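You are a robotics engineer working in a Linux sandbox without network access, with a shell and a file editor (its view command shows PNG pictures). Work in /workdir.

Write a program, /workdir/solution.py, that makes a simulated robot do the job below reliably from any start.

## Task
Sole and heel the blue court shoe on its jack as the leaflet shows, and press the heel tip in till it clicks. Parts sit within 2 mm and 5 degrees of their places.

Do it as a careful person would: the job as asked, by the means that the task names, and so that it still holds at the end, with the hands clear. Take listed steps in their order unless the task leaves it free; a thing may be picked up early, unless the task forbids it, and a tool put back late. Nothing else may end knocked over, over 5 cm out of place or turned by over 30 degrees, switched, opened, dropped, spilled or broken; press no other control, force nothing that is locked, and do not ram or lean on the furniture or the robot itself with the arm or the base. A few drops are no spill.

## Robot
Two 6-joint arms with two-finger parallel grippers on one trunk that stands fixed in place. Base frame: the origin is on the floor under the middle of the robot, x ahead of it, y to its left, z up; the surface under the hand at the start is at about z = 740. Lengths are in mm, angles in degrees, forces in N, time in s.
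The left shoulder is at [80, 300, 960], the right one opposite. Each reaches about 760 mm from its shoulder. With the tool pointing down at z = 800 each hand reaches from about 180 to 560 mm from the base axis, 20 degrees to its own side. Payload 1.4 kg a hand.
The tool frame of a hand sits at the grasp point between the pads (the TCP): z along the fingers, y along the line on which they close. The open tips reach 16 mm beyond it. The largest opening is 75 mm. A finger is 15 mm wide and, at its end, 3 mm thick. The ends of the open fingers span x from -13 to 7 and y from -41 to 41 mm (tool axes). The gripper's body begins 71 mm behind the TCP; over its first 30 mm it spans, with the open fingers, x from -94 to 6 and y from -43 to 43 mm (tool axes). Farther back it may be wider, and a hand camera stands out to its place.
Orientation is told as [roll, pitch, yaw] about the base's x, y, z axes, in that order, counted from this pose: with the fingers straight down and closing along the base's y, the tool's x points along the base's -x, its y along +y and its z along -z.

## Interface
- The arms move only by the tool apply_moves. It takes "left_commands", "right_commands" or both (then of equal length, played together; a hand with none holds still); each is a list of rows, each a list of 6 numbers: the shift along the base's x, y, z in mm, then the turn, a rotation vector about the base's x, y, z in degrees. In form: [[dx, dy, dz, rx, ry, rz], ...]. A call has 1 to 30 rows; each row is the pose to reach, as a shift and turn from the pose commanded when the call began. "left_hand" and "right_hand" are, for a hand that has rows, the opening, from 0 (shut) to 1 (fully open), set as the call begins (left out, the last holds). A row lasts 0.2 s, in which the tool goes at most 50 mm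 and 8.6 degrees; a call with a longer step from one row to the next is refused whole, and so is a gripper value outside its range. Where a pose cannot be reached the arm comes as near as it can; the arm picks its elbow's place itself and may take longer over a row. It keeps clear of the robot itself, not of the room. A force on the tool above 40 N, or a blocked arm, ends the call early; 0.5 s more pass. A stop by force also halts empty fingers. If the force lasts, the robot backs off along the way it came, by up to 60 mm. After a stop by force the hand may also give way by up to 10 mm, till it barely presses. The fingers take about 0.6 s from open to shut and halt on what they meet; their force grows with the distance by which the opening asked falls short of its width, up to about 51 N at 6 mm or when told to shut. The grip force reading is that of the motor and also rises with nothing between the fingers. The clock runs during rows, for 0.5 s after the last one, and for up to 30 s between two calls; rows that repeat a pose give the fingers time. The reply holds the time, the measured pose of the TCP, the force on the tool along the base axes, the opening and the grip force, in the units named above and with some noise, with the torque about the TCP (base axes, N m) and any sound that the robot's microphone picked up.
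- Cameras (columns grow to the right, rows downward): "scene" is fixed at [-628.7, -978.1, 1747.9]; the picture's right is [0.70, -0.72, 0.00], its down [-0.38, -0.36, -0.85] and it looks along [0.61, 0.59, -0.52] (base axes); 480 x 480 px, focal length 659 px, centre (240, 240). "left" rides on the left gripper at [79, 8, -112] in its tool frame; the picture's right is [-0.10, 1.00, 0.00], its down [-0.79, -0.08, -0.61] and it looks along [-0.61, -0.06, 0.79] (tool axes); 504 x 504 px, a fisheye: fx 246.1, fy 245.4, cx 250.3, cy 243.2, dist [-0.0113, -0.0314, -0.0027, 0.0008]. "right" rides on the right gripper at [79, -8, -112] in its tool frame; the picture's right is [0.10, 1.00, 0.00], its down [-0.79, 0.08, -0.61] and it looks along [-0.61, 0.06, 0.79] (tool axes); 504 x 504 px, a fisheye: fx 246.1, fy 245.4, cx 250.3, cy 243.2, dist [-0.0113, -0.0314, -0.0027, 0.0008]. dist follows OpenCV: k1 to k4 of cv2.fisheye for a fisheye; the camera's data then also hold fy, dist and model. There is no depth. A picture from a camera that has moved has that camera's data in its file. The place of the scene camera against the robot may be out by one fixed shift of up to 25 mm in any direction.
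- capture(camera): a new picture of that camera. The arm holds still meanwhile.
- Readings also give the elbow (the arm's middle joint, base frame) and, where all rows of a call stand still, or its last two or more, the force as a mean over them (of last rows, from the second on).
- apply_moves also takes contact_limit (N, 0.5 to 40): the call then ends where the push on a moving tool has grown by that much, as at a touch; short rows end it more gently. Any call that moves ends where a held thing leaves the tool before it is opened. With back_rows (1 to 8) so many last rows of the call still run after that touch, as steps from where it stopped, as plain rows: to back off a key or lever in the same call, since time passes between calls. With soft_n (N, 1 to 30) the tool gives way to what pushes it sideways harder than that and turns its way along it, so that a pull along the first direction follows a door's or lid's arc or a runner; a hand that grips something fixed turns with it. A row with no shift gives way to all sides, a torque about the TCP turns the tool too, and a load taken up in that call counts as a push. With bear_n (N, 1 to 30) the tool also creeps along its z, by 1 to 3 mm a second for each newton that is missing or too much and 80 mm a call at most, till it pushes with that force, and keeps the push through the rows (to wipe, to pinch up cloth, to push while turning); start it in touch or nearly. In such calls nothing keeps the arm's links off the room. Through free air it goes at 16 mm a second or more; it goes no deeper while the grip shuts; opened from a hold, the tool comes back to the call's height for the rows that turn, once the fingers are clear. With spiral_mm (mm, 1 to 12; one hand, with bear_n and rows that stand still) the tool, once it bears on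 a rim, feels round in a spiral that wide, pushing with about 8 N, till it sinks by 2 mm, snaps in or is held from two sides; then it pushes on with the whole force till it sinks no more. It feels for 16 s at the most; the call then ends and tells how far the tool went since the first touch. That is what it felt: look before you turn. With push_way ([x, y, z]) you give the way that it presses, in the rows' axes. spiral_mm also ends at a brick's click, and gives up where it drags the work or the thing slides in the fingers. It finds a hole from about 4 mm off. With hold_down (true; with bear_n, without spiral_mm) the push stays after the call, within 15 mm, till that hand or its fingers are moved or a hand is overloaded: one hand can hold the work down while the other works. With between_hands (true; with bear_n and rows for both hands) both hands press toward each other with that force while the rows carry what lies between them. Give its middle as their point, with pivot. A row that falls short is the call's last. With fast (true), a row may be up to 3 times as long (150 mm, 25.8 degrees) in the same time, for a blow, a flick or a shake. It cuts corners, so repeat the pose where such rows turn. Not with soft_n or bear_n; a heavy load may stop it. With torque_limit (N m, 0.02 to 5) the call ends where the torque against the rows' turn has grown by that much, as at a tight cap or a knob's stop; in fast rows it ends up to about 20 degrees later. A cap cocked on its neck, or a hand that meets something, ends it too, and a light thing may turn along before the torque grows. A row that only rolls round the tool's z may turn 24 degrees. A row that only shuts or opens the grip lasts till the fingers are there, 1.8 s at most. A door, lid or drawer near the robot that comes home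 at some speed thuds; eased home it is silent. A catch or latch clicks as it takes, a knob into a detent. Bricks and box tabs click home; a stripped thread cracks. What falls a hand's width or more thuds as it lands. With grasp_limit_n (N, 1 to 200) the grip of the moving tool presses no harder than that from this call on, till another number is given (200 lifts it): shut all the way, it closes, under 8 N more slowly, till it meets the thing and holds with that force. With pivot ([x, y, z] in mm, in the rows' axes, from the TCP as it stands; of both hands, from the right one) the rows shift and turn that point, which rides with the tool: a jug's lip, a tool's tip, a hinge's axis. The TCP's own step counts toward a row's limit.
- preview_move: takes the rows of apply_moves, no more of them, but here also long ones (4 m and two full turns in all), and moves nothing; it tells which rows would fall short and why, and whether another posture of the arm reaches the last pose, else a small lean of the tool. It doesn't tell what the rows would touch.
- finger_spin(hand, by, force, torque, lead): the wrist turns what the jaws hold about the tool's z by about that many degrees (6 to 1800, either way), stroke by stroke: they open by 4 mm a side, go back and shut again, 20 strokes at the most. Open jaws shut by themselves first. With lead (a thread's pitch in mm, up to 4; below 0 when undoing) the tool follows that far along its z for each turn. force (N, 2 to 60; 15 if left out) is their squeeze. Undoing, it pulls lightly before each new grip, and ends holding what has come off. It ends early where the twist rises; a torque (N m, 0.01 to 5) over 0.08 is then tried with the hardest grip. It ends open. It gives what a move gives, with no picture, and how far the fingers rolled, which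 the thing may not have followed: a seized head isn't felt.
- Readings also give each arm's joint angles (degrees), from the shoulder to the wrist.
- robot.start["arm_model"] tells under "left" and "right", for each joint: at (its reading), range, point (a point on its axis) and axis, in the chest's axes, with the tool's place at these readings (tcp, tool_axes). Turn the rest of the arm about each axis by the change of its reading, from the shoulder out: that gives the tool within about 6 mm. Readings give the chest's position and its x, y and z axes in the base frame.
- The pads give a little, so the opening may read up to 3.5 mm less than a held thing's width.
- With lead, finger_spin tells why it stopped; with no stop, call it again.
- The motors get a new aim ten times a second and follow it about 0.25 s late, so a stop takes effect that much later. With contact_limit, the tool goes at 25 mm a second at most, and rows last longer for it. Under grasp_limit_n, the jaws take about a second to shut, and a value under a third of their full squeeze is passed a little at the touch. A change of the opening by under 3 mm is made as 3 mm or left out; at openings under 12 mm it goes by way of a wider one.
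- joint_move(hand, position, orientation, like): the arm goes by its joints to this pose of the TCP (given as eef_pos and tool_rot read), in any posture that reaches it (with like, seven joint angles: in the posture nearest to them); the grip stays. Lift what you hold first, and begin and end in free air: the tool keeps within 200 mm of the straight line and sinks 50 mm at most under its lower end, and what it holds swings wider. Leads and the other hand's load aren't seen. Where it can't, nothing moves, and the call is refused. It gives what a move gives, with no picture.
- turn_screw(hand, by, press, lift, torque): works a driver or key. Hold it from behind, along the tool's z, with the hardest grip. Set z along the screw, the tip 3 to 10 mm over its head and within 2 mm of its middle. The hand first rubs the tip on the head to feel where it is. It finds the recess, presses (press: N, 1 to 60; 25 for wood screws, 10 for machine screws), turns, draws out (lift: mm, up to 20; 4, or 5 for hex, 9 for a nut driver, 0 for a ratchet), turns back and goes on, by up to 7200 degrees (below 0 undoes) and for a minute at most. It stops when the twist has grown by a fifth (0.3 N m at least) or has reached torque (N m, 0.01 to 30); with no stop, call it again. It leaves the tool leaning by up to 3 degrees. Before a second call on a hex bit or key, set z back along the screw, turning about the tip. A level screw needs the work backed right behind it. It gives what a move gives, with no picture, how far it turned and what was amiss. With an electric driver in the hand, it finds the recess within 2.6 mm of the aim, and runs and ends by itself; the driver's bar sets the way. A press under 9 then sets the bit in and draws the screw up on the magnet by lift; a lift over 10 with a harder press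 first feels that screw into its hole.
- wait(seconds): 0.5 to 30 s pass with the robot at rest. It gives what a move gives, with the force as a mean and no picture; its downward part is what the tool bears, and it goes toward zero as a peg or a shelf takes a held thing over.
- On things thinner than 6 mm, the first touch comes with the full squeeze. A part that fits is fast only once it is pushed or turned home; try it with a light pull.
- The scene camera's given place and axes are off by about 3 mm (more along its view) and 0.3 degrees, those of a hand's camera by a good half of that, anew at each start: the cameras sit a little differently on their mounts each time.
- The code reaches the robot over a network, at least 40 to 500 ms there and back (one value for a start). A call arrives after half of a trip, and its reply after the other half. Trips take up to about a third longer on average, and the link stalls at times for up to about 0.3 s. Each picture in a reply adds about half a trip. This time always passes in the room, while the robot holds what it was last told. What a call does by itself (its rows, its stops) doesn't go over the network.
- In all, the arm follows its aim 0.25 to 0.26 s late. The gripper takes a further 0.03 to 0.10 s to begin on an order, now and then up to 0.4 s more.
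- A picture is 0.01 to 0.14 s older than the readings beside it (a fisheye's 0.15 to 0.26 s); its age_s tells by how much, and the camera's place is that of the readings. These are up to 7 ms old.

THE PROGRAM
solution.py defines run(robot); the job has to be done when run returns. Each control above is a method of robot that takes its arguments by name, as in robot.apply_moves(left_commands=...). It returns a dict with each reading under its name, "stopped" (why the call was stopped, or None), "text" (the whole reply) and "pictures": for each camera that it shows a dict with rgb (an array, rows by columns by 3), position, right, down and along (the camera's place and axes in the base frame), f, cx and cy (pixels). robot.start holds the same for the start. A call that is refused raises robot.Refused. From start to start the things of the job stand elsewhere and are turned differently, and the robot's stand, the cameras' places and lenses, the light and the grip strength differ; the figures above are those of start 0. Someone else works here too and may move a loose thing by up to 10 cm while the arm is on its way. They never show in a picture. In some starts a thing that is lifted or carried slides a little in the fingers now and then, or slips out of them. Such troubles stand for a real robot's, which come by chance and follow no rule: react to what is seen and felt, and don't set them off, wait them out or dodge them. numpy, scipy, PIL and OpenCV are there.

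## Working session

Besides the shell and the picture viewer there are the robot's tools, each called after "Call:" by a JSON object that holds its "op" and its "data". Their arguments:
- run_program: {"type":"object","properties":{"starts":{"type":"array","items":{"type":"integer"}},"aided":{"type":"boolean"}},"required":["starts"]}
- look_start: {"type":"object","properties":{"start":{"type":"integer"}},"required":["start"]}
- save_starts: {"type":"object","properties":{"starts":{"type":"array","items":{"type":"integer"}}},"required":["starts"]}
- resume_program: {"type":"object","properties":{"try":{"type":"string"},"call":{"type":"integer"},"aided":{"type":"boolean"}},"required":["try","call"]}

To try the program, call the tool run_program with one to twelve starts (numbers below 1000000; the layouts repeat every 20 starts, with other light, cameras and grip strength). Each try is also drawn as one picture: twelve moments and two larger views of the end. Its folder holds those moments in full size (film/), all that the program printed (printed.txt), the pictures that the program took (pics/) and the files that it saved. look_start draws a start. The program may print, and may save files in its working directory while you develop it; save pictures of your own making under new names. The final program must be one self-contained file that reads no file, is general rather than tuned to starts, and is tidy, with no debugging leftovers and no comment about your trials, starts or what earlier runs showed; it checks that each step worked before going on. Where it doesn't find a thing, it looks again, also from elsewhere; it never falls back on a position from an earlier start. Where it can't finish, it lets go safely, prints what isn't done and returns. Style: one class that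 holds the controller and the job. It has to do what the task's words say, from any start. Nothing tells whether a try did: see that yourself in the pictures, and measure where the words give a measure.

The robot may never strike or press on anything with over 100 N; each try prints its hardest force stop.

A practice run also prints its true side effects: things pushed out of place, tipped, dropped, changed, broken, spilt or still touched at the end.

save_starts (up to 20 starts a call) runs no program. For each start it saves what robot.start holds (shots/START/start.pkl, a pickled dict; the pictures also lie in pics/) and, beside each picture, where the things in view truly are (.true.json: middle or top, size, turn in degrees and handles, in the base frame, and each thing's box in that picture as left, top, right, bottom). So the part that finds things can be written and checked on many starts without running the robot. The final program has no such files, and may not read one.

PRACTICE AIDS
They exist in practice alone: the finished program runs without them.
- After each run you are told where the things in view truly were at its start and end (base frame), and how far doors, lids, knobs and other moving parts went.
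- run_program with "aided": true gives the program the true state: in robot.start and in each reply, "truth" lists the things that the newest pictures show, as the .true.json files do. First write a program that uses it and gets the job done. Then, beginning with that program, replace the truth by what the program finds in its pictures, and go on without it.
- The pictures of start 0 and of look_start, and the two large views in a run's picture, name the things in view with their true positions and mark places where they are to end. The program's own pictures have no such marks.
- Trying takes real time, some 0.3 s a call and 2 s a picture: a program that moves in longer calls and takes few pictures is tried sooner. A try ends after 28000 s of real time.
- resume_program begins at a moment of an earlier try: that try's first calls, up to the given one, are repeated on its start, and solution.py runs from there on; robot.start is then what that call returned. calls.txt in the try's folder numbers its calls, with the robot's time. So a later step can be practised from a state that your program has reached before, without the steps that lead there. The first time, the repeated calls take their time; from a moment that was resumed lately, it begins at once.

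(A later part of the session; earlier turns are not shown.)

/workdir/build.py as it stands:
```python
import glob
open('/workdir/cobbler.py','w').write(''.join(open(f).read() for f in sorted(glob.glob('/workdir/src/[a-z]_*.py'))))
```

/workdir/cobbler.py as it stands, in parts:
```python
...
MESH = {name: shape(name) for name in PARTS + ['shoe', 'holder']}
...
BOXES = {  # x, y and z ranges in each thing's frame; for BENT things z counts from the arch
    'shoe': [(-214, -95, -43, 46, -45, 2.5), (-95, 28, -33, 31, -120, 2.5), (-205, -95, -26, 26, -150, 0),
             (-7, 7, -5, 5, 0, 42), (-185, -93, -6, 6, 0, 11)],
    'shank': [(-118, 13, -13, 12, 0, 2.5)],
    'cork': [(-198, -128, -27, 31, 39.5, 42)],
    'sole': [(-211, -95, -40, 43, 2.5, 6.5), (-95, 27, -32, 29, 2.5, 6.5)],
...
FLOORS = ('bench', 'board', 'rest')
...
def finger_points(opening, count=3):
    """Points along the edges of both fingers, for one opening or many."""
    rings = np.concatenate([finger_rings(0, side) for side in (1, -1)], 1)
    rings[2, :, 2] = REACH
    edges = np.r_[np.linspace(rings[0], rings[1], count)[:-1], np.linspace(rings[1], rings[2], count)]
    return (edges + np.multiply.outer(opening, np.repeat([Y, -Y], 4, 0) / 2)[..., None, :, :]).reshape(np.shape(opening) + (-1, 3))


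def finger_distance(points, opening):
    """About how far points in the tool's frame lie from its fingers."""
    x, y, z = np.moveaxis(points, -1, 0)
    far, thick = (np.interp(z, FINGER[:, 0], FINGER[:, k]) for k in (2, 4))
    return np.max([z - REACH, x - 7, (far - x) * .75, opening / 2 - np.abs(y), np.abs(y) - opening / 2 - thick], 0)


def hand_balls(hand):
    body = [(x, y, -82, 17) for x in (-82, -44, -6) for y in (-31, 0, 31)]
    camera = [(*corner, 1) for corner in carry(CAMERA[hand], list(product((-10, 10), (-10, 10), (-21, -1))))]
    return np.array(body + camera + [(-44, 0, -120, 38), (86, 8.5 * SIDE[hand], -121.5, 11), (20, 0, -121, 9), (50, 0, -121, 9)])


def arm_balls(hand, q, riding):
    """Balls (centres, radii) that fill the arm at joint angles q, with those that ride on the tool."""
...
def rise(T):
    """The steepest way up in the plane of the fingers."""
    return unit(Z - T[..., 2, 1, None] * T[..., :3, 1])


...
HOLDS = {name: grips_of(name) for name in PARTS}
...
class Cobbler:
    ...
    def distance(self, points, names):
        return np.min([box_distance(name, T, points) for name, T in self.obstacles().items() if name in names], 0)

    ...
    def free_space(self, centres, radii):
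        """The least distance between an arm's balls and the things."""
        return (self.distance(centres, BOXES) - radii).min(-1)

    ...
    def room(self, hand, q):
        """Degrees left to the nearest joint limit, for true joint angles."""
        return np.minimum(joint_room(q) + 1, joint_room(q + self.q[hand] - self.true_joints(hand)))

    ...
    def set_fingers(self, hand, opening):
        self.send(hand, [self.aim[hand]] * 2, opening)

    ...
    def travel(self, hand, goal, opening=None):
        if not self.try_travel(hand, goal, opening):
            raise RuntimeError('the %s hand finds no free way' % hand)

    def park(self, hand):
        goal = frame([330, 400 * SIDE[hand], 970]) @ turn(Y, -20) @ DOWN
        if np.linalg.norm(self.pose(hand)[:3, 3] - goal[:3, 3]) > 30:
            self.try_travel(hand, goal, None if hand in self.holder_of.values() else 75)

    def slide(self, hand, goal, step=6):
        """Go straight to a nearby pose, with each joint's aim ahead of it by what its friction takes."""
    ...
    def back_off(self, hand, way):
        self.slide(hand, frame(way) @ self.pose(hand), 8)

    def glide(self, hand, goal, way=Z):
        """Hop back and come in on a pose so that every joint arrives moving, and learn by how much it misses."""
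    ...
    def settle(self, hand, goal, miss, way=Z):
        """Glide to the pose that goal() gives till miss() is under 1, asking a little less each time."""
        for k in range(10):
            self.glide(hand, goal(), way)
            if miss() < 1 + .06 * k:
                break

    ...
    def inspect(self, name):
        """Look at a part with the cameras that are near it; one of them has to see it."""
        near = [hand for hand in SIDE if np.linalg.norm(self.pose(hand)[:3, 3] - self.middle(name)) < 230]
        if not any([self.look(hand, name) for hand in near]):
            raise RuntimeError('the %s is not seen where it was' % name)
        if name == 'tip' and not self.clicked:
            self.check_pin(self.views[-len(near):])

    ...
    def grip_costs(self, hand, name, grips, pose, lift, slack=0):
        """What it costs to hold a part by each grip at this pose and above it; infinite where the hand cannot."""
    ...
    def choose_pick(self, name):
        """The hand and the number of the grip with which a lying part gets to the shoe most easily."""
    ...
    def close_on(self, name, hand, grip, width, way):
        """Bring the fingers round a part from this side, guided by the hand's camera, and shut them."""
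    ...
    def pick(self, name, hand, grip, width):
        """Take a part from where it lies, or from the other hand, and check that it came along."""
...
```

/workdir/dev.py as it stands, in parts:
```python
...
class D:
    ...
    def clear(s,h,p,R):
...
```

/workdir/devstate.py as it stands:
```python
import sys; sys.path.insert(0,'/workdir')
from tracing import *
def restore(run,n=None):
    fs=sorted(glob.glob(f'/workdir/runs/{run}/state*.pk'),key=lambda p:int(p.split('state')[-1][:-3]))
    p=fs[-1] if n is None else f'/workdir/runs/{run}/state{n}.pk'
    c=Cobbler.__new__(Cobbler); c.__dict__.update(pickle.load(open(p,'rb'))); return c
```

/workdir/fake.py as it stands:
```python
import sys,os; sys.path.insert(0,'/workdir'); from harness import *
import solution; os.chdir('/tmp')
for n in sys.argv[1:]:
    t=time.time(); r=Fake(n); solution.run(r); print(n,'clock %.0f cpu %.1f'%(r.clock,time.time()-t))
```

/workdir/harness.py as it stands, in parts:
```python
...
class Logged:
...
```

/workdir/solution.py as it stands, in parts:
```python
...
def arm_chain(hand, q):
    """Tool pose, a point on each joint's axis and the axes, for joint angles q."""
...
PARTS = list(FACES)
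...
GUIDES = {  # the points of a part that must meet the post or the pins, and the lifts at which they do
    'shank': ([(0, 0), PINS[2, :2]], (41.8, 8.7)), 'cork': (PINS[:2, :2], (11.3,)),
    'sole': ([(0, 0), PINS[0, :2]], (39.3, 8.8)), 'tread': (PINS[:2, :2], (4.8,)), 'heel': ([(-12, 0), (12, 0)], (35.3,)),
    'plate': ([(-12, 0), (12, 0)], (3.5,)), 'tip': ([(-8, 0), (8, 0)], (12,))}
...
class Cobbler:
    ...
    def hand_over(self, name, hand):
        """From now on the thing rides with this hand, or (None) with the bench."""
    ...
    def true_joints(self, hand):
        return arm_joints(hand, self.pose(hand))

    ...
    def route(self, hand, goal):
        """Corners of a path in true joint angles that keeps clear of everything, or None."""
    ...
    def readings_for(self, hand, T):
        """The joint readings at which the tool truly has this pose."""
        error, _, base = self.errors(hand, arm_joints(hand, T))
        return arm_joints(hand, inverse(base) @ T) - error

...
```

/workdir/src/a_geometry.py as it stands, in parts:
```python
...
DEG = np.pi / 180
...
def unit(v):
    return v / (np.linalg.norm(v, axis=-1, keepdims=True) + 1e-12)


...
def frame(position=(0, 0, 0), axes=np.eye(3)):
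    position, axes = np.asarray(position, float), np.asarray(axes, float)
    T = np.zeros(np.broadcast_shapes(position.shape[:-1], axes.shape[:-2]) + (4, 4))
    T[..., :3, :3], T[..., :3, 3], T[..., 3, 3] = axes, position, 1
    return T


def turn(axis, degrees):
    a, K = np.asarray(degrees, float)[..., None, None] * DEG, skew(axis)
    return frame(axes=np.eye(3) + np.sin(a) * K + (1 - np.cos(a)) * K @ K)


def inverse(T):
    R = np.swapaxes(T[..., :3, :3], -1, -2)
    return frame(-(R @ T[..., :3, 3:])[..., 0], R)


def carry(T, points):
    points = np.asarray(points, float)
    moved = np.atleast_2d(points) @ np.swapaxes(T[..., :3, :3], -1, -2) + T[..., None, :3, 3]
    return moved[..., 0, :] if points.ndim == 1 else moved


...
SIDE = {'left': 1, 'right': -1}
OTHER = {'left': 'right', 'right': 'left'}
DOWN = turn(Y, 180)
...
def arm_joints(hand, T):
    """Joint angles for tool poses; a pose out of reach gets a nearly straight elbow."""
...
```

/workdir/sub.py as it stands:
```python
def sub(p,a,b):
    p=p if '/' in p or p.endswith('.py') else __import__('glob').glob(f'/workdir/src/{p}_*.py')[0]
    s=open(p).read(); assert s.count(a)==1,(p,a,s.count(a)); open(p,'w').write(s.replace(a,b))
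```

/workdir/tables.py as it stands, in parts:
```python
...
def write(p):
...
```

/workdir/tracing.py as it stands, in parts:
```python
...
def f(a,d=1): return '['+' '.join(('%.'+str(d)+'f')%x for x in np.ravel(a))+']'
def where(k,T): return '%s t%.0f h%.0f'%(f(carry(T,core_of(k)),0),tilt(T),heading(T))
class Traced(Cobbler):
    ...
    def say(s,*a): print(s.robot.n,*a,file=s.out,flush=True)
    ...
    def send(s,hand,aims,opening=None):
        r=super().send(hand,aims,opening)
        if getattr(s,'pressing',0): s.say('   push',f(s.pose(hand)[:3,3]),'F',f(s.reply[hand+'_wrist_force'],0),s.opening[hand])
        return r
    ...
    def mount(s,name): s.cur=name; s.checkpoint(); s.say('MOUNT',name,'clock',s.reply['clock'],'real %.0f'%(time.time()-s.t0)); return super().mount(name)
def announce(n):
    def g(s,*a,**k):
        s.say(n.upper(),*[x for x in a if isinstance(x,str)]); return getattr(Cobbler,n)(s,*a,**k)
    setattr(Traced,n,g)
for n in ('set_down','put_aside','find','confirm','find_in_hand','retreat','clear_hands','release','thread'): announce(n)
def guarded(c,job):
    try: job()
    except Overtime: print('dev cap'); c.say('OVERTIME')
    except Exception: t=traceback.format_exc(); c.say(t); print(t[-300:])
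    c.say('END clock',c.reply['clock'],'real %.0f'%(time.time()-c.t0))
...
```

```bash
cd /workdir; cp -r src /tmp/src_023; python3 - <<'E'
from sub import sub
sub('e_e','''    def close_on(self, name, hand, grip, width, way):
        """Bring the fingers round a part from this side, guided by the hand's camera, and shut them."""
        def goal(back=0):
            return frame(way * back) @ self.pose(name) @ grip
''','''    def close_on(self, name, hand, grip, width, way, slant):
        """Bring the fingers round a part from this side, guided by the hand's camera, and shut them."""
        def goal(back=0 * Z):
            return frame(back) @ self.pose(name) @ grip
''')
sub('e_e','''        self.glide(hand, goal(25), way)
        self.inspect(name)
        self.set_fingers(hand, width + 11)
        self.glide(hand, goal(10), way)
''','''        self.glide(hand, goal(25 * slant), way)
        self.inspect(name)
        self.set_fingers(hand, width + 11)
        self.glide(hand, goal(10 * way), way)
''')
sub('e_e','''        way = -T[:3, 2] if giver else rise(T)
        self.attempts.append((hand, T))
        self.travel(hand, frame(way * 45) @ T, 75)
''','''        way, slant = [-T[:3, 2]] * 2 if giver else (rise(T), self.slant(name, T))
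        self.attempts.append((hand, T))
        self.travel(hand, frame(45 * slant) @ T, 75)
''')
sub('e_e','''            self.close_on(name, hand, grip, width, way)
        except RuntimeError:
            self.back_off(hand, way * 45)
''','''            self.close_on(name, hand, grip, width, way, slant)
        except RuntimeError:
            self.back_off(hand, 45 * slant)
''')
sub('e_e','''            self.back_off(hand, way * 35)
        self.inspect(name)

    def fetch(self, name):
        hand, k = self.choose_pick(name)
''','''            self.back_off(hand, 35 * slant)
        self.inspect(name)

    def rake(self, name):
        """Draw a part that no hand can get round to a freer spot, with the tips of shut fingers."""
        def goal(shift=0 * Z):
            return frame(shift) @ self.pose(name) @ grip

        def miss():
            return np.abs((self.pose(hand) - goal())[:3, 3] / [2, 2, 1]).max()

        hand, T, stroke = self.choose_rake(name)
        grip, back = inverse(self.pose(name)) @ T, -T[:3, 2]
        self.park(OTHER[hand])
        self.set_fingers(hand, 0)
        self.travel(hand, goal(45 * back))
        for lift in (22, 9):
            self.inspect(name)
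            self.glide(hand, goal(lift * back), back)
        self.inspect(name)
        self.settle(hand, goal, miss, back)
        self.slide(hand, goal(stroke + RAKE_GAP * unit(stroke) - 2 * Z), 3)
        self.poses[name] = frame(stroke) @ self.pose(name)
        self.back_off(hand, 45 * back)
        raise RuntimeError('the %s had to be raked clear' % name)

    def fetch(self, name):
        cost, hand, k = self.choose_pick(name)
        if np.isinf(cost):
            return self.rake(name)
''')
sub('e_e','''        self.pick(name, hand, frame(self.pose(name)[2, :3]''','''        return self.pick(name, hand, frame(self.pose(name)[2, :3]''')
sub('e_d','''        """The hand and the number of the grip with which a lying part gets to the shoe most easily."""''',
'''        """The least cost of getting a lying part to the shoe, with the hand and the number of the grip."""''')
sub('e_d','''        cost, hand, k = min(options)
        if np.isinf(cost):
            raise RuntimeError('no hand can take the %s' % name)
        return hand, k''','''        return min(options)

    def slant(self, name, T):
        """The way up from a grip, leaning away from the shoe as far as the wide open fingers need."""
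        shoe = self.pose('shoe')
        ways = rise(T) + np.outer([0, .15, .3, .45, .6], shoe[:3, 1] * np.sign(carry(inverse(shoe), T[:3, 3])[1]))
        points = carry(T, finger_points(75, 7)) + np.multiply.outer([25, 35, 45], ways)[..., None, :]
        return ways[np.minimum(self.distance(points, set(BOXES) - {name, *FLOORS}).min((0, 2)), 6).argmax()]

    def strokes(self, name):
        """Level shifts by which a lying part could slide to a freer spot on the bench, the most useful first."""
        pose, grips, rated = self.pose(name), HOLDS[name], []
        points, middle = carry(pose, MESH[name].points[::5]), self.middle(name)
        for length, angle in product((20, 35, 55), range(0, 360, 30)):
            stroke = carry(turn(Z, angle), length * X)
            gaps = self.distance(points + np.linspace(0, stroke, 5)[:, None], set(BOXES) - {name}).min(1)
            along, across, height = carry(inverse(self.pose('shoe')), middle + stroke)
            if gaps.min() > min(gaps[0], 0) - 1.5 and along > -200 and height < -20:
                cost = min((grips.costs + self.grip_costs(hand, name, grips, frame(stroke) @ pose, 45)).min() for hand in SIDE)
                rated.append((min(cost, 100) + (length - abs(across)) / 5 + length / 10, stroke))
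        return [stroke for _, stroke in sorted(rated, key=lambda entry: entry[0])]

    def choose_rake(self, name):
        """A hand, the pose in which its shut fingers stand just behind a part, and the stroke that draws it clear."""
        points, middle, fingers = carry(self.pose(name), MESH[name].points), self.middle(name), finger_points(0, 7)
        draw, n = self.random.uniform, 3000
        for stroke in self.strokes(name)[:12]:
            way = unit(stroke)
            rim = points[np.abs((points - middle) @ np.cross(Z, way)) < 8]
            rim = rim[rim @ way < (rim @ way).min() + 3]
            T = turn(Z, draw(-120, 120, n)) @ turn(Y, draw(-60, 35, n)) @ turn(X, draw(-40, 40, n)) @ DOWN
            tips = carry(T, fingers)
            T[:, :3, 3] = [*rim[:, :2].mean(0), rim[:, 2].min()] - RAKE_GAP * way - tips[np.arange(n), tips[..., 2].argmin(1)]
            steep = finger_distance(carry(inverse(T), points[::3]), 0).min(1)
            path = frame(np.linspace(0, stroke + RAKE_GAP * way, 3))[:, None, None] @ T[:, None] @ frame(np.outer([0, -22, -45], Z))
            options = []
            for hand in SIDE:
                q = arm_joints(hand, path)
                i = np.flatnonzero((steep > 1.5) & (self.room(hand, q).min((0, 2)) > 3))
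                if len(i):
                    tips = carry(path[:, i], fingers)
                    gap = np.min([self.free_space(*arm_balls(hand, q[:, i], hand_balls(hand))),
                                  self.distance(tips, set(BOXES) - {name, *FLOORS}).min(-1),
                                  self.distance(tips, FLOORS).min(-1) + 12], (0, 1, 3))
                    options += [(min(steep[k], 5) + min(g, 10) / 2, hand, k) for k, g in zip(i, gap) if g > 4]
            if options:
                _, hand, k = max(options)
                return hand, T[k], stroke
        raise RuntimeError('no hand can take the %s' % name)''')
sub('e_a',"FRICTION = np","RAKE_GAP = 6  # between the fingertips and a part that they are about to rake\nFRICTION = np")
sub('e_b',"raise RuntimeError('the %s arm was stopped on its way' % hand)","raise RuntimeError('the %s arm was stopped on its way (%s)' % (hand, self.reply['stopped'] or 'it fell short'))")
E
python3 build.py; cat > /tmp/g4.py <<'E'
import sys; sys.path.insert(0,'/workdir')
from devstate import *
c=restore('024_start138',247); name='tread'
t=time.time(); print(c.choose_pick(name)); print([f(s,0) for s in c.strokes(name)],time.time()-t)
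hand,T,stroke=c.choose_rake(name); print(hand,f(T[:3,3]),'z',f(T[:3,2],2),'y',f(T[:3,1],2),stroke,time.time()-t, f(arm_joints(hand,T)/DEG,0))
for run,n in (('024_start106',111),('024_start106',272),('024_start106',146),('024_start138',108),('024_start138',217),('024_start138',34),('024_start106',373),('024_start106',458)):
    c=restore(run,n); name='cork' if n in(111,108) else c.cur
    _,hand,k=c.choose_pick(name); T=c.pose(name)@HOLDS[name].poses[k]; print(name,hand,f(c.slant(name,T),2))
E
python3 /tmp/g4.py; sed -n 1,58p src/a_geometry.py
```

```text
(np.float64(inf), 'left', np.int64(0))
['[-10 -17 0]', '[-0 -20 0]', '[10 -17 0]', '[-17 -10 0]', '[-0 -35 0]', '[-18 -30 0]', '[17 -10 0]', '[-28 -48 0]', '[-0 -55 0]', '[18 -30 0]', '[-30 -18 0]', '[30 -18 0]', '[28 -48 0]', '[-48 -28 0]', '[48 -28 0]', '[-20 0 0]', '[20 0 0]', '[-17 10 0]', '[17 10 0]', '[-10 17 0]', '[10 17 0]', '[0 20 0]', '[-35 0 0]', '[35 0 0]', '[-30 17 0]', '[30 17 0]', '[-55 0 0]', '[55 0 0]'] 1.2929494380950928
right [592.5 -84.6 774.5] z [0.27 0.33 -0.90] y [0.25 0.88 0.40] [-10.   -17.32   0.  ] 3.3891451358795166 [15 73 39 47 -15 36]
cork left [0.00 -0.60 1.00]
heel left [-0.00 -0.60 1.00]
sole left [0.00 0.13 1.00]
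cork right [0.00 -0.45 1.00]
tread right [-0.00 -0.15 1.00]
shank left [0.00 -0.02 1.00]
plate left [0.00 -0.02 1.00]
tip left [-0.01 -0.00 1.00]
"""Sole and heel the court shoe: shank, cork, sole, tread, heel, plate and tip go on in the leaflet's order.

The hands' cameras are matched with edge models of the shoe and its parts. One Kalman filter holds the things' poses
together with the errors of the arms' readings, so every grip and every fit is steered by what is seen.
Lengths are in mm; joint angles are in radians, other angles mostly in degrees.
"""
from contextlib import suppress
from functools import partial
from itertools import product
from types import SimpleNamespace as Record

import cv2
import numpy as np
from scipy import ndimage
from scipy.spatial.transform import Rotation

DEG = np.pi / 180
X, Y, Z = np.eye(3)


# ---------------------------------------------------------------- rigid poses (4 x 4, also in stacks)

def unit(v):
    return v / (np.linalg.norm(v, axis=-1, keepdims=True) + 1e-12)


def skew(v):
    return np.cross(np.eye(3), np.asarray(v, float)[..., None, :])


def frame(position=(0, 0, 0), axes=np.eye(3)):
    position, axes = np.asarray(position, float), np.asarray(axes, float)
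    T = np.zeros(np.broadcast_shapes(position.shape[:-1], axes.shape[:-2]) + (4, 4))
    T[..., :3, :3], T[..., :3, 3], T[..., 3, 3] = axes, position, 1
    return T


def turn(axis, degrees):
    a, K = np.asarray(degrees, float)[..., None, None] * DEG, skew(axis)
    return frame(axes=np.eye(3) + np.sin(a) * K + (1 - np.cos(a)) * K @ K)


def inverse(T):
    R = np.swapaxes(T[..., :3, :3], -1, -2)
    return frame(-(R @ T[..., :3, 3:])[..., 0], R)


def carry(T, points):
    points = np.asarray(points, float)
    moved = np.atleast_2d(points) @ np.swapaxes(T[..., :3, :3], -1, -2) + T[..., None, :3, 3]
    return moved[..., 0, :] if points.ndim == 1 else moved


def screw(twist):
    """The pose that a twist (shift, then rotation vector) leads to."""
    K, a = skew(twist[3:]), np.linalg.norm(twist[3:]) + 1e-9
    b, c = .5 * np.sinc(a / 2 / np.pi) ** 2, 1 / 6 - a * a / 120
    return frame((np.eye(3) + b * K + c * K @ K) @ twist[:3], np.eye(3) + np.sinc(a / np.pi) * K + b * K @ K)
```

```bash
cd /workdir; python3 - <<'E'
s=open('tracing.py').read()
s=s.replace("for n in ('set_down',","for n in ('rake','set_down',")
s=s.replace("def announce(n):","""    def choose_rake(s,name):
        t=time.process_time(); h,T,st=super().choose_rake(name); s.say('RAKEPLAN',h,f(T[:3,3],0),'z',f(T[:3,2],2),'y',f(T[:3,1],2),'stroke',f(st,0),'%.1fs'%(time.process_time()-t)); return h,T,st
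class Dropper(Traced):
    victims=PARTS; span=(65,100)
    def fit(s,name,base,seat):
        if not hasattr(s,'dropped'): s.dropped=set(); s.dice=np.random.default_rng(int(abs(sum(s.robot.start['left_eef_pos'])*1e4+s.reply['clock']*1e3)))
        if base!='shoe' or name in s.dropped or name not in s.victims: return super().fit(name,base,seat)
        s.dropped.add(name); hand=s.holder_of[name]; shoe=s.pose('shoe')
        cs=s.route(hand,arm_joints(hand,shoe@frame((GUIDES[name][1][0]+25)*Z)@inverse(s.poses[name])))
        if cs is None: return super().fit(name,base,seat)
        cs=[s.true_joints(hand)]+cs; path=np.vstack([np.linspace(a,b,30) for a,b in zip(cs,cs[1:])])
        mid=carry(inverse(shoe)@arm_chain(hand,path)[0]@s.poses[name],MESH[name].middle); ok=np.flatnonzero(np.abs(mid[:,1])<s.dice.uniform(*s.span))
        k=ok[0]
        if k==0: s.say('NODROP'); return super().fit(name,base,seat)
        s.send(hand,[s.readings_for(hand,arm_chain(hand,q)[0]) for q in list(path[:k:10])+[path[k]]*2])
        s.say('DROP',name,'from',f(carry(inverse(shoe),s.middle(name)),0)); s.hand_over(name,None); s.set_fingers(hand,s.opening[hand]+11)
        raise RuntimeError('dev drop of the %s'%name)
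    def fetch(s,name):
        T=inverse(s.pose('shoe'))@s.pose(name); s.say('FETCH',name,where(name,T)); return super().fetch(name)
def announce(n):""")
open('tracing.py','w').write(s)
open('dropper.py','w').write("""import sys; sys.path.insert(0,'/workdir')
from tracing import *
def run(robot):
    c=Dropper(Logged(robot)); guarded(c,c.work)
""")
E
sed -n 1,27p harness.py; cp dropper.py solution.py; timeout 200 python3 fake.py 3 | tail -3
```

```text
"""dev only: logging proxy, fake robot, log loading"""
import os; os.environ['OMP_NUM_THREADS']='1'; os.environ['OPENBLAS_NUM_THREADS']='1'
import pickle,sys,time,glob,numpy as np,cv2
np.set_printoptions(suppress=True,precision=2,linewidth=200)
def pack(o):
    if 'pictures' not in o or not o['pictures']: return o
    return {**o,'pictures':{k:{**p,'rgb':cv2.imencode('.png',p['rgb'],[cv2.IMWRITE_PNG_COMPRESSION,1])[1]} for k,p in o['pictures'].items()}}
def unpack(o):
    if 'pictures' not in o or not o['pictures']: return o
    return {**o,'pictures':{k:{**p,'rgb':cv2.imdecode(p['rgb'],1)} for k,p in o['pictures'].items()}}
class Overtime(BaseException): pass
class Logged:
    limit=3600
    def __init__(s,r):
        s.r=r; s.start=r.start; s.Refused=r.Refused; s.f=open('log.pk','wb'); s.n=0; s.tag=''; s.t0=time.time(); s.put('start',{},r.start)
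    def put(s,n,k,o): pickle.dump((n,k,pack(o),s.tag),s.f); s.f.flush()
    def __getattr__(s,n):
        def f(**k):
            if time.time()-s.t0>s.limit: raise Overtime
            o=s.last=getattr(s.r,n)(**k); s.n+=1; s.put(n,k,o); return o
        return f
def load(run):
    f=open(glob.glob(f'/workdir/runs/{run}/log.pk')[0],'rb'); L=[]
    while True:
        try: n,k,o,t=pickle.load(f)
        except EOFError: return L
        L.append((n,k,unpack(o),t))
Stopping: the shoe is not to be seen.
Not done: shank, cork, sole, tread, heel, plate, tip.
3 clock 61 cpu 28.3
```

Call:
{"op": "run_program", "data": {"starts": [200,201,203,206,215,218], "aided": true}}

```text
start 200: the program ran to its end; ended at 500 s after 150 calls; force stops 0; side effects: none; picture: runs/025_start200/film.png
truly, at the start (base frame, mm): steel shank middle [457.0, 172.0, 779.0], turned 178.0 degrees; leather sole middle [415.0, 94.0, 782.0], turned 178.0 degrees; cork filler middle [347.0, -144.0, 759.0], turned -177.0 degrees; rubber tread middle [477.0, -137.0, 760.0], turned -177.0 degrees; block heel middle [493.0, -225.0, 764.0], turned -177.0 degrees; heel plate middle [419.0, -228.0, 759.0], turned -177.0 degrees; heel tip middle [321.0, -311.0, 750.0], turned -155.0 degrees; white strap end middle [347.0, -354.0, 746.0], turned -90.0 degrees; white strap middle [435.0, -355.0, 744.0]; tagged party shoe middle [390.0, 400.0, 760.0], turned -2.0 degrees; black strap middle [435.0, -414.0, 743.0]; parts board middle [417.0, -180.0, 752.0], turned -87.0 degrees; black strap end middle [324.0, -414.0, 746.0], turned -90.0 degrees; white strap end middle [523.0, -354.0, 746.0], turned -90.0 degrees; sole rest middle [416.0, 120.0, 770.0], turned 178.0 degrees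; black strap end middle [546.0, -414.0, 746.0], turned -90.0 degrees
truly, at the end (base frame, mm): steel shank middle [486.0, 30.0, 750.0], turned 175.0 degrees; leather sole middle [415.0, 94.0, 782.0], turned 178.0 degrees; cork filler middle [347.0, -144.0, 759.0], turned -177.0 degrees; rubber tread middle [477.0, -137.0, 760.0], turned -177.0 degrees; block heel middle [493.0, -225.0, 764.0], turned -177.0 degrees; heel plate middle [419.0, -228.0, 759.0], turned -177.0 degrees; heel tip middle [321.0, -311.0, 750.0], turned -155.0 degrees; tagged party shoe middle [390.0, 400.0, 760.0], turned -2.0 degrees; black strap end middle [324.0, -414.0, 746.0], turned -90.0 degrees; white strap end middle [347.0, -354.0, 746.0], turned -90.0 degrees; black strap middle [435.0, -414.0, 743.0]; white strap middle [435.0, -355.0, 744.0]; pink shoe box right lid wing middle [399.0, 514.0, 741.0], turned to 0.0 degrees (shut 90.0, open 0.0); cork sandal sole middle [435.0, -519.0, 760.0], turned 0.0 degrees; white strap end middle [523.0, -354.0, 746.0], turned -90.0 degrees; black strap end middle [546.0, -414.0, 746.0], turned -90.0 degrees
truly, parts that move: pink shoe box right lid wing turns from 90 (shut) to 0 (open) degrees: 0 at the start, 0 to 0 on the way, 0 at the end; pink shoe box lid turns from 90 (shut) to 0 (open) degrees: -0 at the start, -0 to -0 on the way, -0 at the end; pink shoe box tuck flap turns from 90 (shut) to 0 (open) degrees: -0 at the start, -0 to -0 on the way, -0 at the end; pink shoe box right back ear turns from 90 (shut) to 0 (open) degrees: 0 at the start, 0 to 0 on the way, 0 at the end; pink shoe box right inner wall turns from 90 (shut) to 0 (open) degrees: 0 at the start, 0 to 0 on the way, 0 at the end; pink shoe box right wall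 top turns from 90 (shut) to 0 (open) degrees: 0 at the start, 0 to 0 on the way, 0 at the end; pink shoe box right outer wall turns from 90 (shut) to 0 (open) degrees: 0 at the start, 0 to 0 on the way, 0 at the end
Trying again: dev drop of the shank.
Trying again: no hand can take the shank.
Trying again: no hand can take the shank.
Trying again: no hand can take the shank.
Trying again: no hand can take the shank.
Trying again: no hand can take the shank.
Trying again: no hand can take the shank.
Trying again: no hand can take the shank.
Trying again: no hand can take the shank.
Trying again: no hand can take the shank.
Trying again: no hand can take the shank.
Trying again: no hand can take the shank.
Trying again: no hand can take the shank.
Trying again: no hand can take the shank.
Not done: shank, cork, sole, tread, heel, plate, tip.

start 201: the program ran to its end; ended at 774 s after 219 calls; force stops 0; side effects: none; picture: runs/025_start201/film.png
truly, at the start (base frame, mm): steel shank middle [412.0, 174.0, 779.0], turned 177.0 degrees; leather sole middle [369.0, 97.0, 782.0], turned 177.0 degrees; cork filler middle [301.0, -170.0, 759.0], turned 175.0 degrees; rubber tread middle [431.0, -180.0, 760.0], turned 175.0 degrees; block heel middle [435.0, -269.0, 764.0], turned 175.0 degrees; heel plate middle [361.0, -263.0, 759.0], turned 175.0 degrees; heel tip middle [248.0, -245.0, 755.0], turned -47.0 degrees; white strap middle [385.0, -355.0, 744.0]; white strap end middle [473.0, -354.0, 746.0], turned -90.0 degrees; parts board middle [366.0, -215.0, 752.0], turned -95.0 degrees; tagged party shoe middle [340.0, 400.0, 760.0], turned -2.0 degrees; white strap end middle [297.0, -354.0, 746.0], turned -90.0 degrees; black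 strap middle [385.0, -414.0, 743.0]; black strap end middle [496.0, -414.0, 746.0], turned -90.0 degrees; black strap end middle [274.0, -414.0, 746.0], turned -90.0 degrees; sole rest middle [370.0, 122.0, 770.0], turned 177.0 degrees
truly, at the end (base frame, mm): steel shank middle [301.0, 21.0, 750.0], turned -177.0 degrees; leather sole middle [359.0, 109.0, 782.0], turned -177.0 degrees; cork filler middle [301.0, -170.0, 759.0], turned 175.0 degrees; rubber tread middle [431.0, -180.0, 760.0], turned 175.0 degrees; block heel middle [435.0, -269.0, 764.0], turned 175.0 degrees; heel plate middle [361.0, -263.0, 759.0], turned 175.0 degrees; heel tip middle [248.0, -245.0, 755.0], turned -47.0 degrees; tagged party shoe middle [340.0, 400.0, 760.0], turned -2.0 degrees; white strap end middle [297.0, -354.0, 746.0], turned -90.0 degrees; black strap end middle [274.0, -414.0, 746.0], turned -90.0 degrees; black strap middle [385.0, -414.0, 743.0]; white strap middle [385.0, -355.0, 744.0]; cork sandal sole middle [385.0, -519.0, 760.0], turned 0.0 degrees; pink shoe box right lid wing middle [349.0, 514.0, 741.0], turned to 0.0 degrees (shut 90.0, open 0.0); pink shoe box right back ear middle [247.0, 499.0, 741.0], turned to 0.0 degrees (shut 90.0, open 0.0); white strap end middle [473.0, -354.0, 746.0], turned -90.0 degrees
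truly, parts that move: pink shoe box right lid wing turns from 90 (shut) to 0 (open) degrees: 0 at the start, 0 to 0 on the way, 0 at the end; pink shoe box right back ear turns from 90 (shut) to 0 (open) degrees: 0 at the start, 0 to 0 on the way, 0 at the end; pink shoe box lid turns from 90 (shut) to 0 (open) degrees: -0 at the start, -0 to -0 on the way, -0 at the end; pink shoe box back wall turns from 90 (shut) to 0 (open) degrees: -0 at the start, -0 to -0 on the way, -0 at the end; pink shoe box right inner wall turns from 90 (shut) to 0 (open) degrees: 0 at the start, 0 to 0 on the way, 0 at the end; pink shoe box right wall top turns from 90 (shut) to 0 (open) degrees: 0 at the start, 0 to 0 on the way, 0 at the end
Trying again: dev drop of the shank.
Trying again: the shank had to be raked clear.
Trying again: the shank had to be raked clear.
Trying again: the shank is not seen where it was.
Trying again: the shank is not seen where it was.
Trying again: the shank is not seen where it was.
Trying again: the shank had to be raked clear.
Trying again: the shank had to be raked clear.
Trying again: the shank had to be raked clear.
Trying again: no hand can take the shank.
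Trying again: no hand can take the shank.
Trying again: no hand can take the shank.
Trying again: no hand can take the shank.
Trying again: no hand can take the shank.
Not done: shank, cork, sole, tread, heel, plate, tip.

start 203: the program ran to its end; ended at 668 s after 151 calls; force stops 0; side effects: none; picture: runs/025_start203/film.png
truly, at the start (base frame, mm): steel shank middle [444.0, 133.0, 779.0], turned -176.0 degrees; leather sole middle [411.0, 52.0, 782.0], turned -176.0 degrees; cork filler middle [341.0, -178.0, 759.0], turned 177.0 degrees; rubber tread middle [471.0, -185.0, 760.0], turned 177.0 degrees; block heel middle [483.0, -356.0, 756.0], turned -128.0 degrees; heel plate middle [404.0, -269.0, 759.0], turned 177.0 degrees; heel tip middle [350.0, -267.0, 757.0], turned 152.0 degrees; tagged party shoe middle [390.0, 350.0, 760.0], turned -2.0 degrees; parts board middle [407.0, -221.0, 752.0], turned -93.0 degrees; white strap end middle [347.0, -404.0, 746.0], turned -90.0 degrees; white strap middle [435.0, -405.0, 744.0]; black strap middle [435.0, -464.0, 743.0]; pink shoe box right lid wing middle [399.0, 464.0, 741.0], turned to 0.0 degrees (shut 90.0, open 0.0); black strap end middle [324.0, -464.0, 746.0], turned -90.0 degrees; unsoled court shoe middle [425.0, -79.0, 830.0], turned -180.0 degrees; pink shoe box right back ear middle [297.0, 449.0, 741.0], turned to 0.0 degrees (shut 90.0, open 0.0)
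truly, at the end (base frame, mm): steel shank middle [461.0, -1.0, 750.0], turned -178.0 degrees; leather sole middle [411.0, 52.0, 782.0], turned -176.0 degrees; cork filler middle [341.0, -178.0, 759.0], turned 177.0 degrees; rubber tread middle [471.0, -185.0, 760.0], turned 177.0 degrees; block heel middle [483.0, -356.0, 756.0], turned -128.0 degrees; heel plate middle [404.0, -269.0, 759.0], turned 177.0 degrees; heel tip middle [350.0, -267.0, 757.0], turned 152.0 degrees; tagged party shoe middle [390.0, 350.0, 760.0], turned -2.0 degrees; white strap end middle [347.0, -404.0, 746.0], turned -90.0 degrees; black strap end middle [324.0, -464.0, 746.0], turned -90.0 degrees; pink shoe box right lid wing middle [399.0, 464.0, 741.0], turned to 0.0 degrees (shut 90.0, open 0.0); white strap middle [435.0, -405.0, 744.0]; black strap middle [435.0, -464.0, 743.0]; pink shoe box right inner wall middle [198.0, 376.0, 741.0], turned to 0.0 degrees (shut 90.0, open 0.0); cork sandal sole middle [435.0, -569.0, 760.0], turned 0.0 degrees; parts board middle [407.0, -221.0, 752.0], turned -93.0 degrees
truly, parts that move: pink shoe box right lid wing turns from 90 (shut) to 0 (open) degrees: 0 at the start, 0 to 0 on the way, 0 at the end; pink shoe box right back ear turns from 90 (shut) to 0 (open) degrees: 0 at the start, 0 to 0 on the way, 0 at the end; pink shoe box right inner wall turns from 90 (shut) to 0 (open) degrees: 0 at the start, 0 to 0 on the way, 0 at the end; pink shoe box right wall top turns from 90 (shut) to 0 (open) degrees: 0 at the start, 0 to 0 on the way, 0 at the end; pink shoe box right outer wall turns from 90 (shut) to 0 (open) degrees: 0 at the start, 0 to 0 on the way, 0 at the end; pink shoe box back wall turns from 90 (shut) to 0 (open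) degrees: -0 at the start, -0 to -0 on the way, -0 at the end; pink shoe box right front ear turns from 90 (shut) to 0 (open) degrees: -0 at the start, -0 to -0 on the way, -0 at the end; pink shoe box lid turns from 90 (shut) to 0 (open) degrees: -0 at the start, -0 to -0 on the way, -0 at the end
Trying again: dev drop of the shank.
Trying again: no hand can take the shank.
Trying again: no hand can take the shank.
Trying again: no hand can take the shank.
Trying again: no hand can take the shank.
Trying again: no hand can take the shank.
Trying again: no hand can take the shank.
Trying again: no hand can take the shank.
Trying again: no hand can take the shank.
Trying again: no hand can take the shank.
Trying again: no hand can take the shank.
Trying again: no hand can take the shank.
Trying again: no hand can take the shank.
Trying again: no hand can take the shank.
Not done: shank, cork, sole, tread, heel, plate, tip.

start 206: the program ran to its end; ended at 1359 s after 526 calls; force stops 0; side effects: none; picture: runs/025_start206/film.png
truly, at the start (base frame, mm): steel shank middle [553.0, 273.0, 779.0], turned -176.0 degrees; leather sole middle [520.0, 192.0, 782.0], turned -176.0 degrees; cork filler middle [452.0, -28.0, 759.0], turned 176.0 degrees; rubber tread middle [582.0, -36.0, 760.0], turned 176.0 degrees; block heel middle [463.0, -206.0, 756.0], turned 54.0 degrees; heel plate middle [513.0, -120.0, 759.0], turned 176.0 degrees; heel tip middle [560.0, -213.0, 748.0], turned 70.0 degrees; black strap end middle [424.0, -314.0, 746.0], turned -90.0 degrees; white strap end middle [447.0, -254.0, 746.0], turned -90.0 degrees; black strap middle [535.0, -314.0, 743.0]; sole rest middle [518.0, 217.0, 770.0], turned -176.0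 degrees; white strap middle [535.0, -255.0, 744.0]; cork sandal sole middle [535.0, -419.0, 760.0], turned 0.0 degrees; tagged party shoe middle [490.0, 500.0, 760.0], turned -2.0 degrees; white strap end middle [623.0, -254.0, 746.0], turned -90.0 degrees; unsoled court shoe middle [525.0, 71.0, 830.0], turned -180.0 degrees
truly, at the end (base frame, mm): steel shank middle [565.0, 70.0, 864.0], turned -179.0 degrees; leather sole middle [481.0, 147.0, 765.0], turned 171.0 degrees; cork filler middle [453.0, 71.0, 886.0], turned -180.0 degrees; rubber tread middle [582.0, -36.0, 760.0], turned 176.0 degrees; block heel middle [463.0, -206.0, 756.0], turned 54.0 degrees; heel plate middle [513.0, -120.0, 759.0], turned 176.0 degrees; heel tip middle [560.0, -213.0, 748.0], turned 70.0 degrees; black strap end middle [424.0, -314.0, 746.0], turned -90.0 degrees; pink shoe box right inner wall middle [298.0, 526.0, 741.0], turned to 0.0 degrees (shut 90.0, open 0.0); pink shoe box right wall top middle [298.0, 560.0, 741.0], turned to 0.0 degrees (shut 90.0, open 0.0); tagged party shoe middle [490.0, 500.0, 760.0], turned -2.0 degrees; white strap end middle [447.0, -254.0, 746.0], turned -90.0 degrees; cork sandal sole middle [535.0, -419.0, 760.0], turned 0.0 degrees; pink shoe box right outer wall middle [298.0, 595.0, 741.0], turned to 0.0 degrees (shut 90.0, open 0.0); pink shoe box right back ear middle [397.0, 599.0, 741.0], turned to 0.0 degrees (shut 90.0, open 0.0); black strap middle [535.0, -314.0, 743.0]
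truly, parts that move: pink shoe box right inner wall turns from 90 (shut) to 0 (open) degrees: 0 at the start, 0 to 0 on the way, 0 at the end; pink shoe box right wall top turns from 90 (shut) to 0 (open) degrees: 0 at the start, 0 to 0 on the way, 0 at the end; pink shoe box right outer wall turns from 90 (shut) to 0 (open) degrees: 0 at the start, 0 to 0 on the way, 0 at the end; pink shoe box right back ear turns from 90 (shut) to 0 (open) degrees: 0 at the start, 0 to 0 on the way, 0 at the end; pink shoe box right lid wing turns from 90 (shut) to 0 (open) degrees: 0 at the start, 0 to 0 on the way, 0 at the end; pink shoe box right front ear turns from 90 (shut) to 0 (open) degrees: -0 at the start, -0 to -0 on the way, -0 at the end; pink shoe box lid turns from 90 (shut) to 0 (open) degrees: -0 at the start, -0 to -0 on the way, -0 at the end; pink shoe box back wall turns from 90 (shut) to 0 (open) degrees: -0 at the start, -0 to -0 on the way, -0 at the end
Trying again: the shank has left the fingers.
Trying again: dev drop of the cork.
Trying again: the cork had to be raked clear.
Trying again: the cork had to be raked clear.
Trying again: dev drop of the sole.
Trying again: the sole had to be raked clear.
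Trying again: the sole had to be raked clear.
Trying again: the sole had to be raked clear.
Trying again: the sole had to be raked clear.
Trying again: the sole had to be raked clear.
Trying again: the sole had to be raked clear.
Trying again: the sole had to be raked clear.
Trying again: the sole had to be raked clear.
Trying again: the sole had to be raked clear.
Trying again: the sole had to be raked clear.
Trying again: the sole had to be raked clear.
Trying again: the sole had to be raked clear.
Trying again: the sole had to be raked clear.
Not done: sole, tread, heel, plate, tip.

start 215: the program ran to its end; ended at 1096 s after 391 calls; force stops 0; side effects: none; picture: runs/025_start215/film.png
truly, at the start (base frame, mm): steel shank middle [515.0, 323.0, 779.0], turned 180.0 degrees; leather sole middle [475.0, 245.0, 782.0], turned 180.0 degrees; cork filler middle [384.0, 14.0, 759.0], turned -179.0 degrees; rubber tread middle [514.0, 17.0, 760.0], turned -179.0 degrees; block heel middle [528.0, -71.0, 764.0], turned -179.0 degrees; heel plate middle [453.0, -72.0, 759.0], turned -179.0 degrees; heel tip middle [462.0, -154.0, 748.0], turned 99.0 degrees; black strap end middle [374.0, -264.0, 746.0], turned -90.0 degrees; sole rest middle [475.0, 270.0, 770.0], turned -180.0 degrees; white strap end middle [397.0, -204.0, 746.0], turned -90.0 degrees; black strap middle [485.0, -264.0, 743.0]; cork sandal sole middle [485.0, -369.0, 760.0], turned 0.0 degrees; white strap middle [485.0, -205.0, 744.0]; unsoled court shoe middle [475.0, 121.0, 830.0], turned -180.0 degrees; white strap end middle [573.0, -204.0, 746.0], turned -90.0 degrees; black strap end middle [596.0, -264.0, 746.0], turned -90.0 degrees
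truly, at the end (base frame, mm): steel shank middle [483.0, 204.0, 758.0], turned 174.0 degrees; leather sole middle [476.0, 243.0, 782.0], turned -177.0 degrees; cork filler middle [384.0, 14.0, 759.0], turned -179.0 degrees; rubber tread middle [514.0, 17.0, 760.0], turned -179.0 degrees; block heel middle [528.0, -71.0, 764.0], turned -179.0 degrees; heel plate middle [453.0, -72.0, 759.0], turned -179.0 degrees; heel tip middle [462.0, -154.0, 748.0], turned 99.0 degrees; black strap end middle [374.0, -264.0, 746.0], turned -90.0 degrees; cork sandal sole middle [485.0, -369.0, 760.0], turned 0.0 degrees; tagged party shoe middle [440.0, 550.0, 760.0], turned -2.0 degrees; pink shoe box right inner wall middle [248.0, 576.0, 741.0], turned to 0.0 degrees (shut 90.0, open 0.0); white strap end middle [397.0, -204.0, 746.0], turned -90.0 degrees; black strap middle [485.0, -264.0, 743.0]; sole rest middle [482.0, 266.0, 770.0], turned 180.0 degrees; white strap middle [485.0, -205.0, 744.0]; unsoled court shoe middle [475.0, 121.0, 830.0], turned -180.0 degrees
truly, parts that move: pink shoe box right lid wing turns from 90 (shut) to 0 (open) degrees: 0 at the start, 0 to 0 on the way, 0 at the end; pink shoe box right inner wall turns from 90 (shut) to 0 (open) degrees: 0 at the start, 0 to 0 on the way, 0 at the end
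Trying again: dev drop of the shank.
Trying again: the shank had to be raked clear.
Trying again: the shank had to be raked clear.
Trying again: the shank had to be raked clear.
Trying again: no hand can take the shank.
Trying again: the fingers do not get round the shank.
Trying again: the fingers do not get round the shank.
Trying again: the fingers do not get round the shank.
Trying again: the fingers do not get round the shank.
Trying again: no hand can take the shank.
Trying again: no hand can take the shank.
Trying again: no hand can take the shank.
Trying again: no hand can take the shank.
Trying again: the shank had to be raked clear.
Not done: shank, cork, sole, tread, heel, plate, tip.

start 218: the program ran to its end; ended at 519 s after 199 calls; force stops 0; side effects: none; picture: runs/025_start218/film.png
truly, at the start (base frame, mm): steel shank middle [554.0, 200.0, 779.0], turned -178.0 degrees; leather sole middle [517.0, 120.0, 782.0], turned -178.0 degrees; cork filler middle [448.0, -134.0, 759.0], turned -178.0 degrees; rubber tread middle [578.0, -130.0, 760.0], turned -178.0 degrees; block heel middle [606.0, -294.0, 756.0], turned 66.0 degrees; heel plate middle [518.0, -220.0, 759.0], turned -178.0 degrees; heel tip middle [446.0, -331.0, 748.0], turned -91.0 degrees; white strap end middle [476.0, -352.0, 746.0], turned -91.0 degrees; black strap end middle [424.0, -414.0, 746.0], turned -90.0 degrees; tagged party shoe middle [490.0, 400.0, 760.0], turned -2.0 degrees; pink shoe box right inner wall middle [298.0, 426.0, 741.0], turned to 0.0 degrees (shut 90.0, open 0.0); white strap middle [564.0, -354.0, 744.0]; parts board middle [517.0, -172.0, 752.0], turned -88.0 degrees; black strap middle [535.0, -414.0, 743.0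]; sole rest middle [516.0, 145.0, 770.0], turned -178.0 degrees; pink shoe box right wall top middle [298.0, 460.0, 741.0], turned to 0.0 degrees (shut 90.0, open 0.0)
truly, at the end (base frame, mm): steel shank middle [541.0, 43.0, 750.0], turned 158.0 degrees; leather sole middle [517.0, 125.0, 782.0], turned -177.0 degrees; cork filler middle [448.0, -134.0, 759.0], turned -178.0 degrees; rubber tread middle [578.0, -130.0, 760.0], turned -178.0 degrees; block heel middle [606.0, -294.0, 756.0], turned 66.0 degrees; heel plate middle [518.0, -220.0, 759.0], turned -178.0 degrees; heel tip middle [446.0, -331.0, 748.0], turned -91.0 degrees; pink shoe box right inner wall middle [298.0, 426.0, 741.0], turned to 0.0 degrees (shut 90.0, open 0.0); black strap end middle [424.0, -414.0, 746.0], turned -90.0 degrees; pink shoe box right outer wall middle [298.0, 495.0, 741.0], turned to 0.0 degrees (shut 90.0, open 0.0); tagged party shoe middle [490.0, 400.0, 760.0], turned -2.0 degrees; white strap end middle [476.0, -352.0, 746.0], turned -91.0 degrees; pink shoe box right front ear middle [198.0, 499.0, 741.0], turned to -0.0 degrees (shut 90.0, open 0.0); black strap middle [535.0, -414.0, 743.0]; pink shoe box right lid wing middle [499.0, 514.0, 741.0], turned to 0.0 degrees (shut 90.0, open 0.0); cork sandal sole middle [535.0, -519.0, 760.0], turned 0.0 degrees
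truly, parts that move: pink shoe box right inner wall turns from 90 (shut) to 0 (open) degrees: 0 at the start, 0 to 0 on the way, 0 at the end; pink shoe box right wall top turns from 90 (shut) to 0 (open) degrees: 0 at the start, 0 to 0 on the way, 0 at the end; pink shoe box right lid wing turns from 90 (shut) to 0 (open) degrees: 0 at the start, 0 to 0 on the way, 0 at the end; pink shoe box right back ear turns from 90 (shut) to 0 (open) degrees: 0 at the start, 0 to 0 on the way, 0 at the end; pink shoe box right outer wall turns from 90 (shut) to 0 (open) degrees: 0 at the start, 0 to 0 on the way, 0 at the end; pink shoe box right front ear turns from 90 (shut) to 0 (open) degrees: -0 at the start, -0 to -0 on the way, -0 at the end
Trying again: the shank is not seen where it was.
Trying again: dev drop of the shank.
Trying again: the shank had to be raked clear.
Trying again: the shank had to be raked clear.
Trying again: the shank had to be raked clear.
Trying again: the shank had to be raked clear.
Trying again: no hand can take the shank.
Trying again: no hand can take the shank.
Trying again: no hand can take the shank.
Trying again: no hand can take the shank.
Trying again: no hand can take the shank.
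Trying again: no hand can take the shank.
Trying again: no hand can take the shank.
Trying again: no hand can take the shank.
Not done: shank, cork, sole, tread, heel, plate, tip.
```

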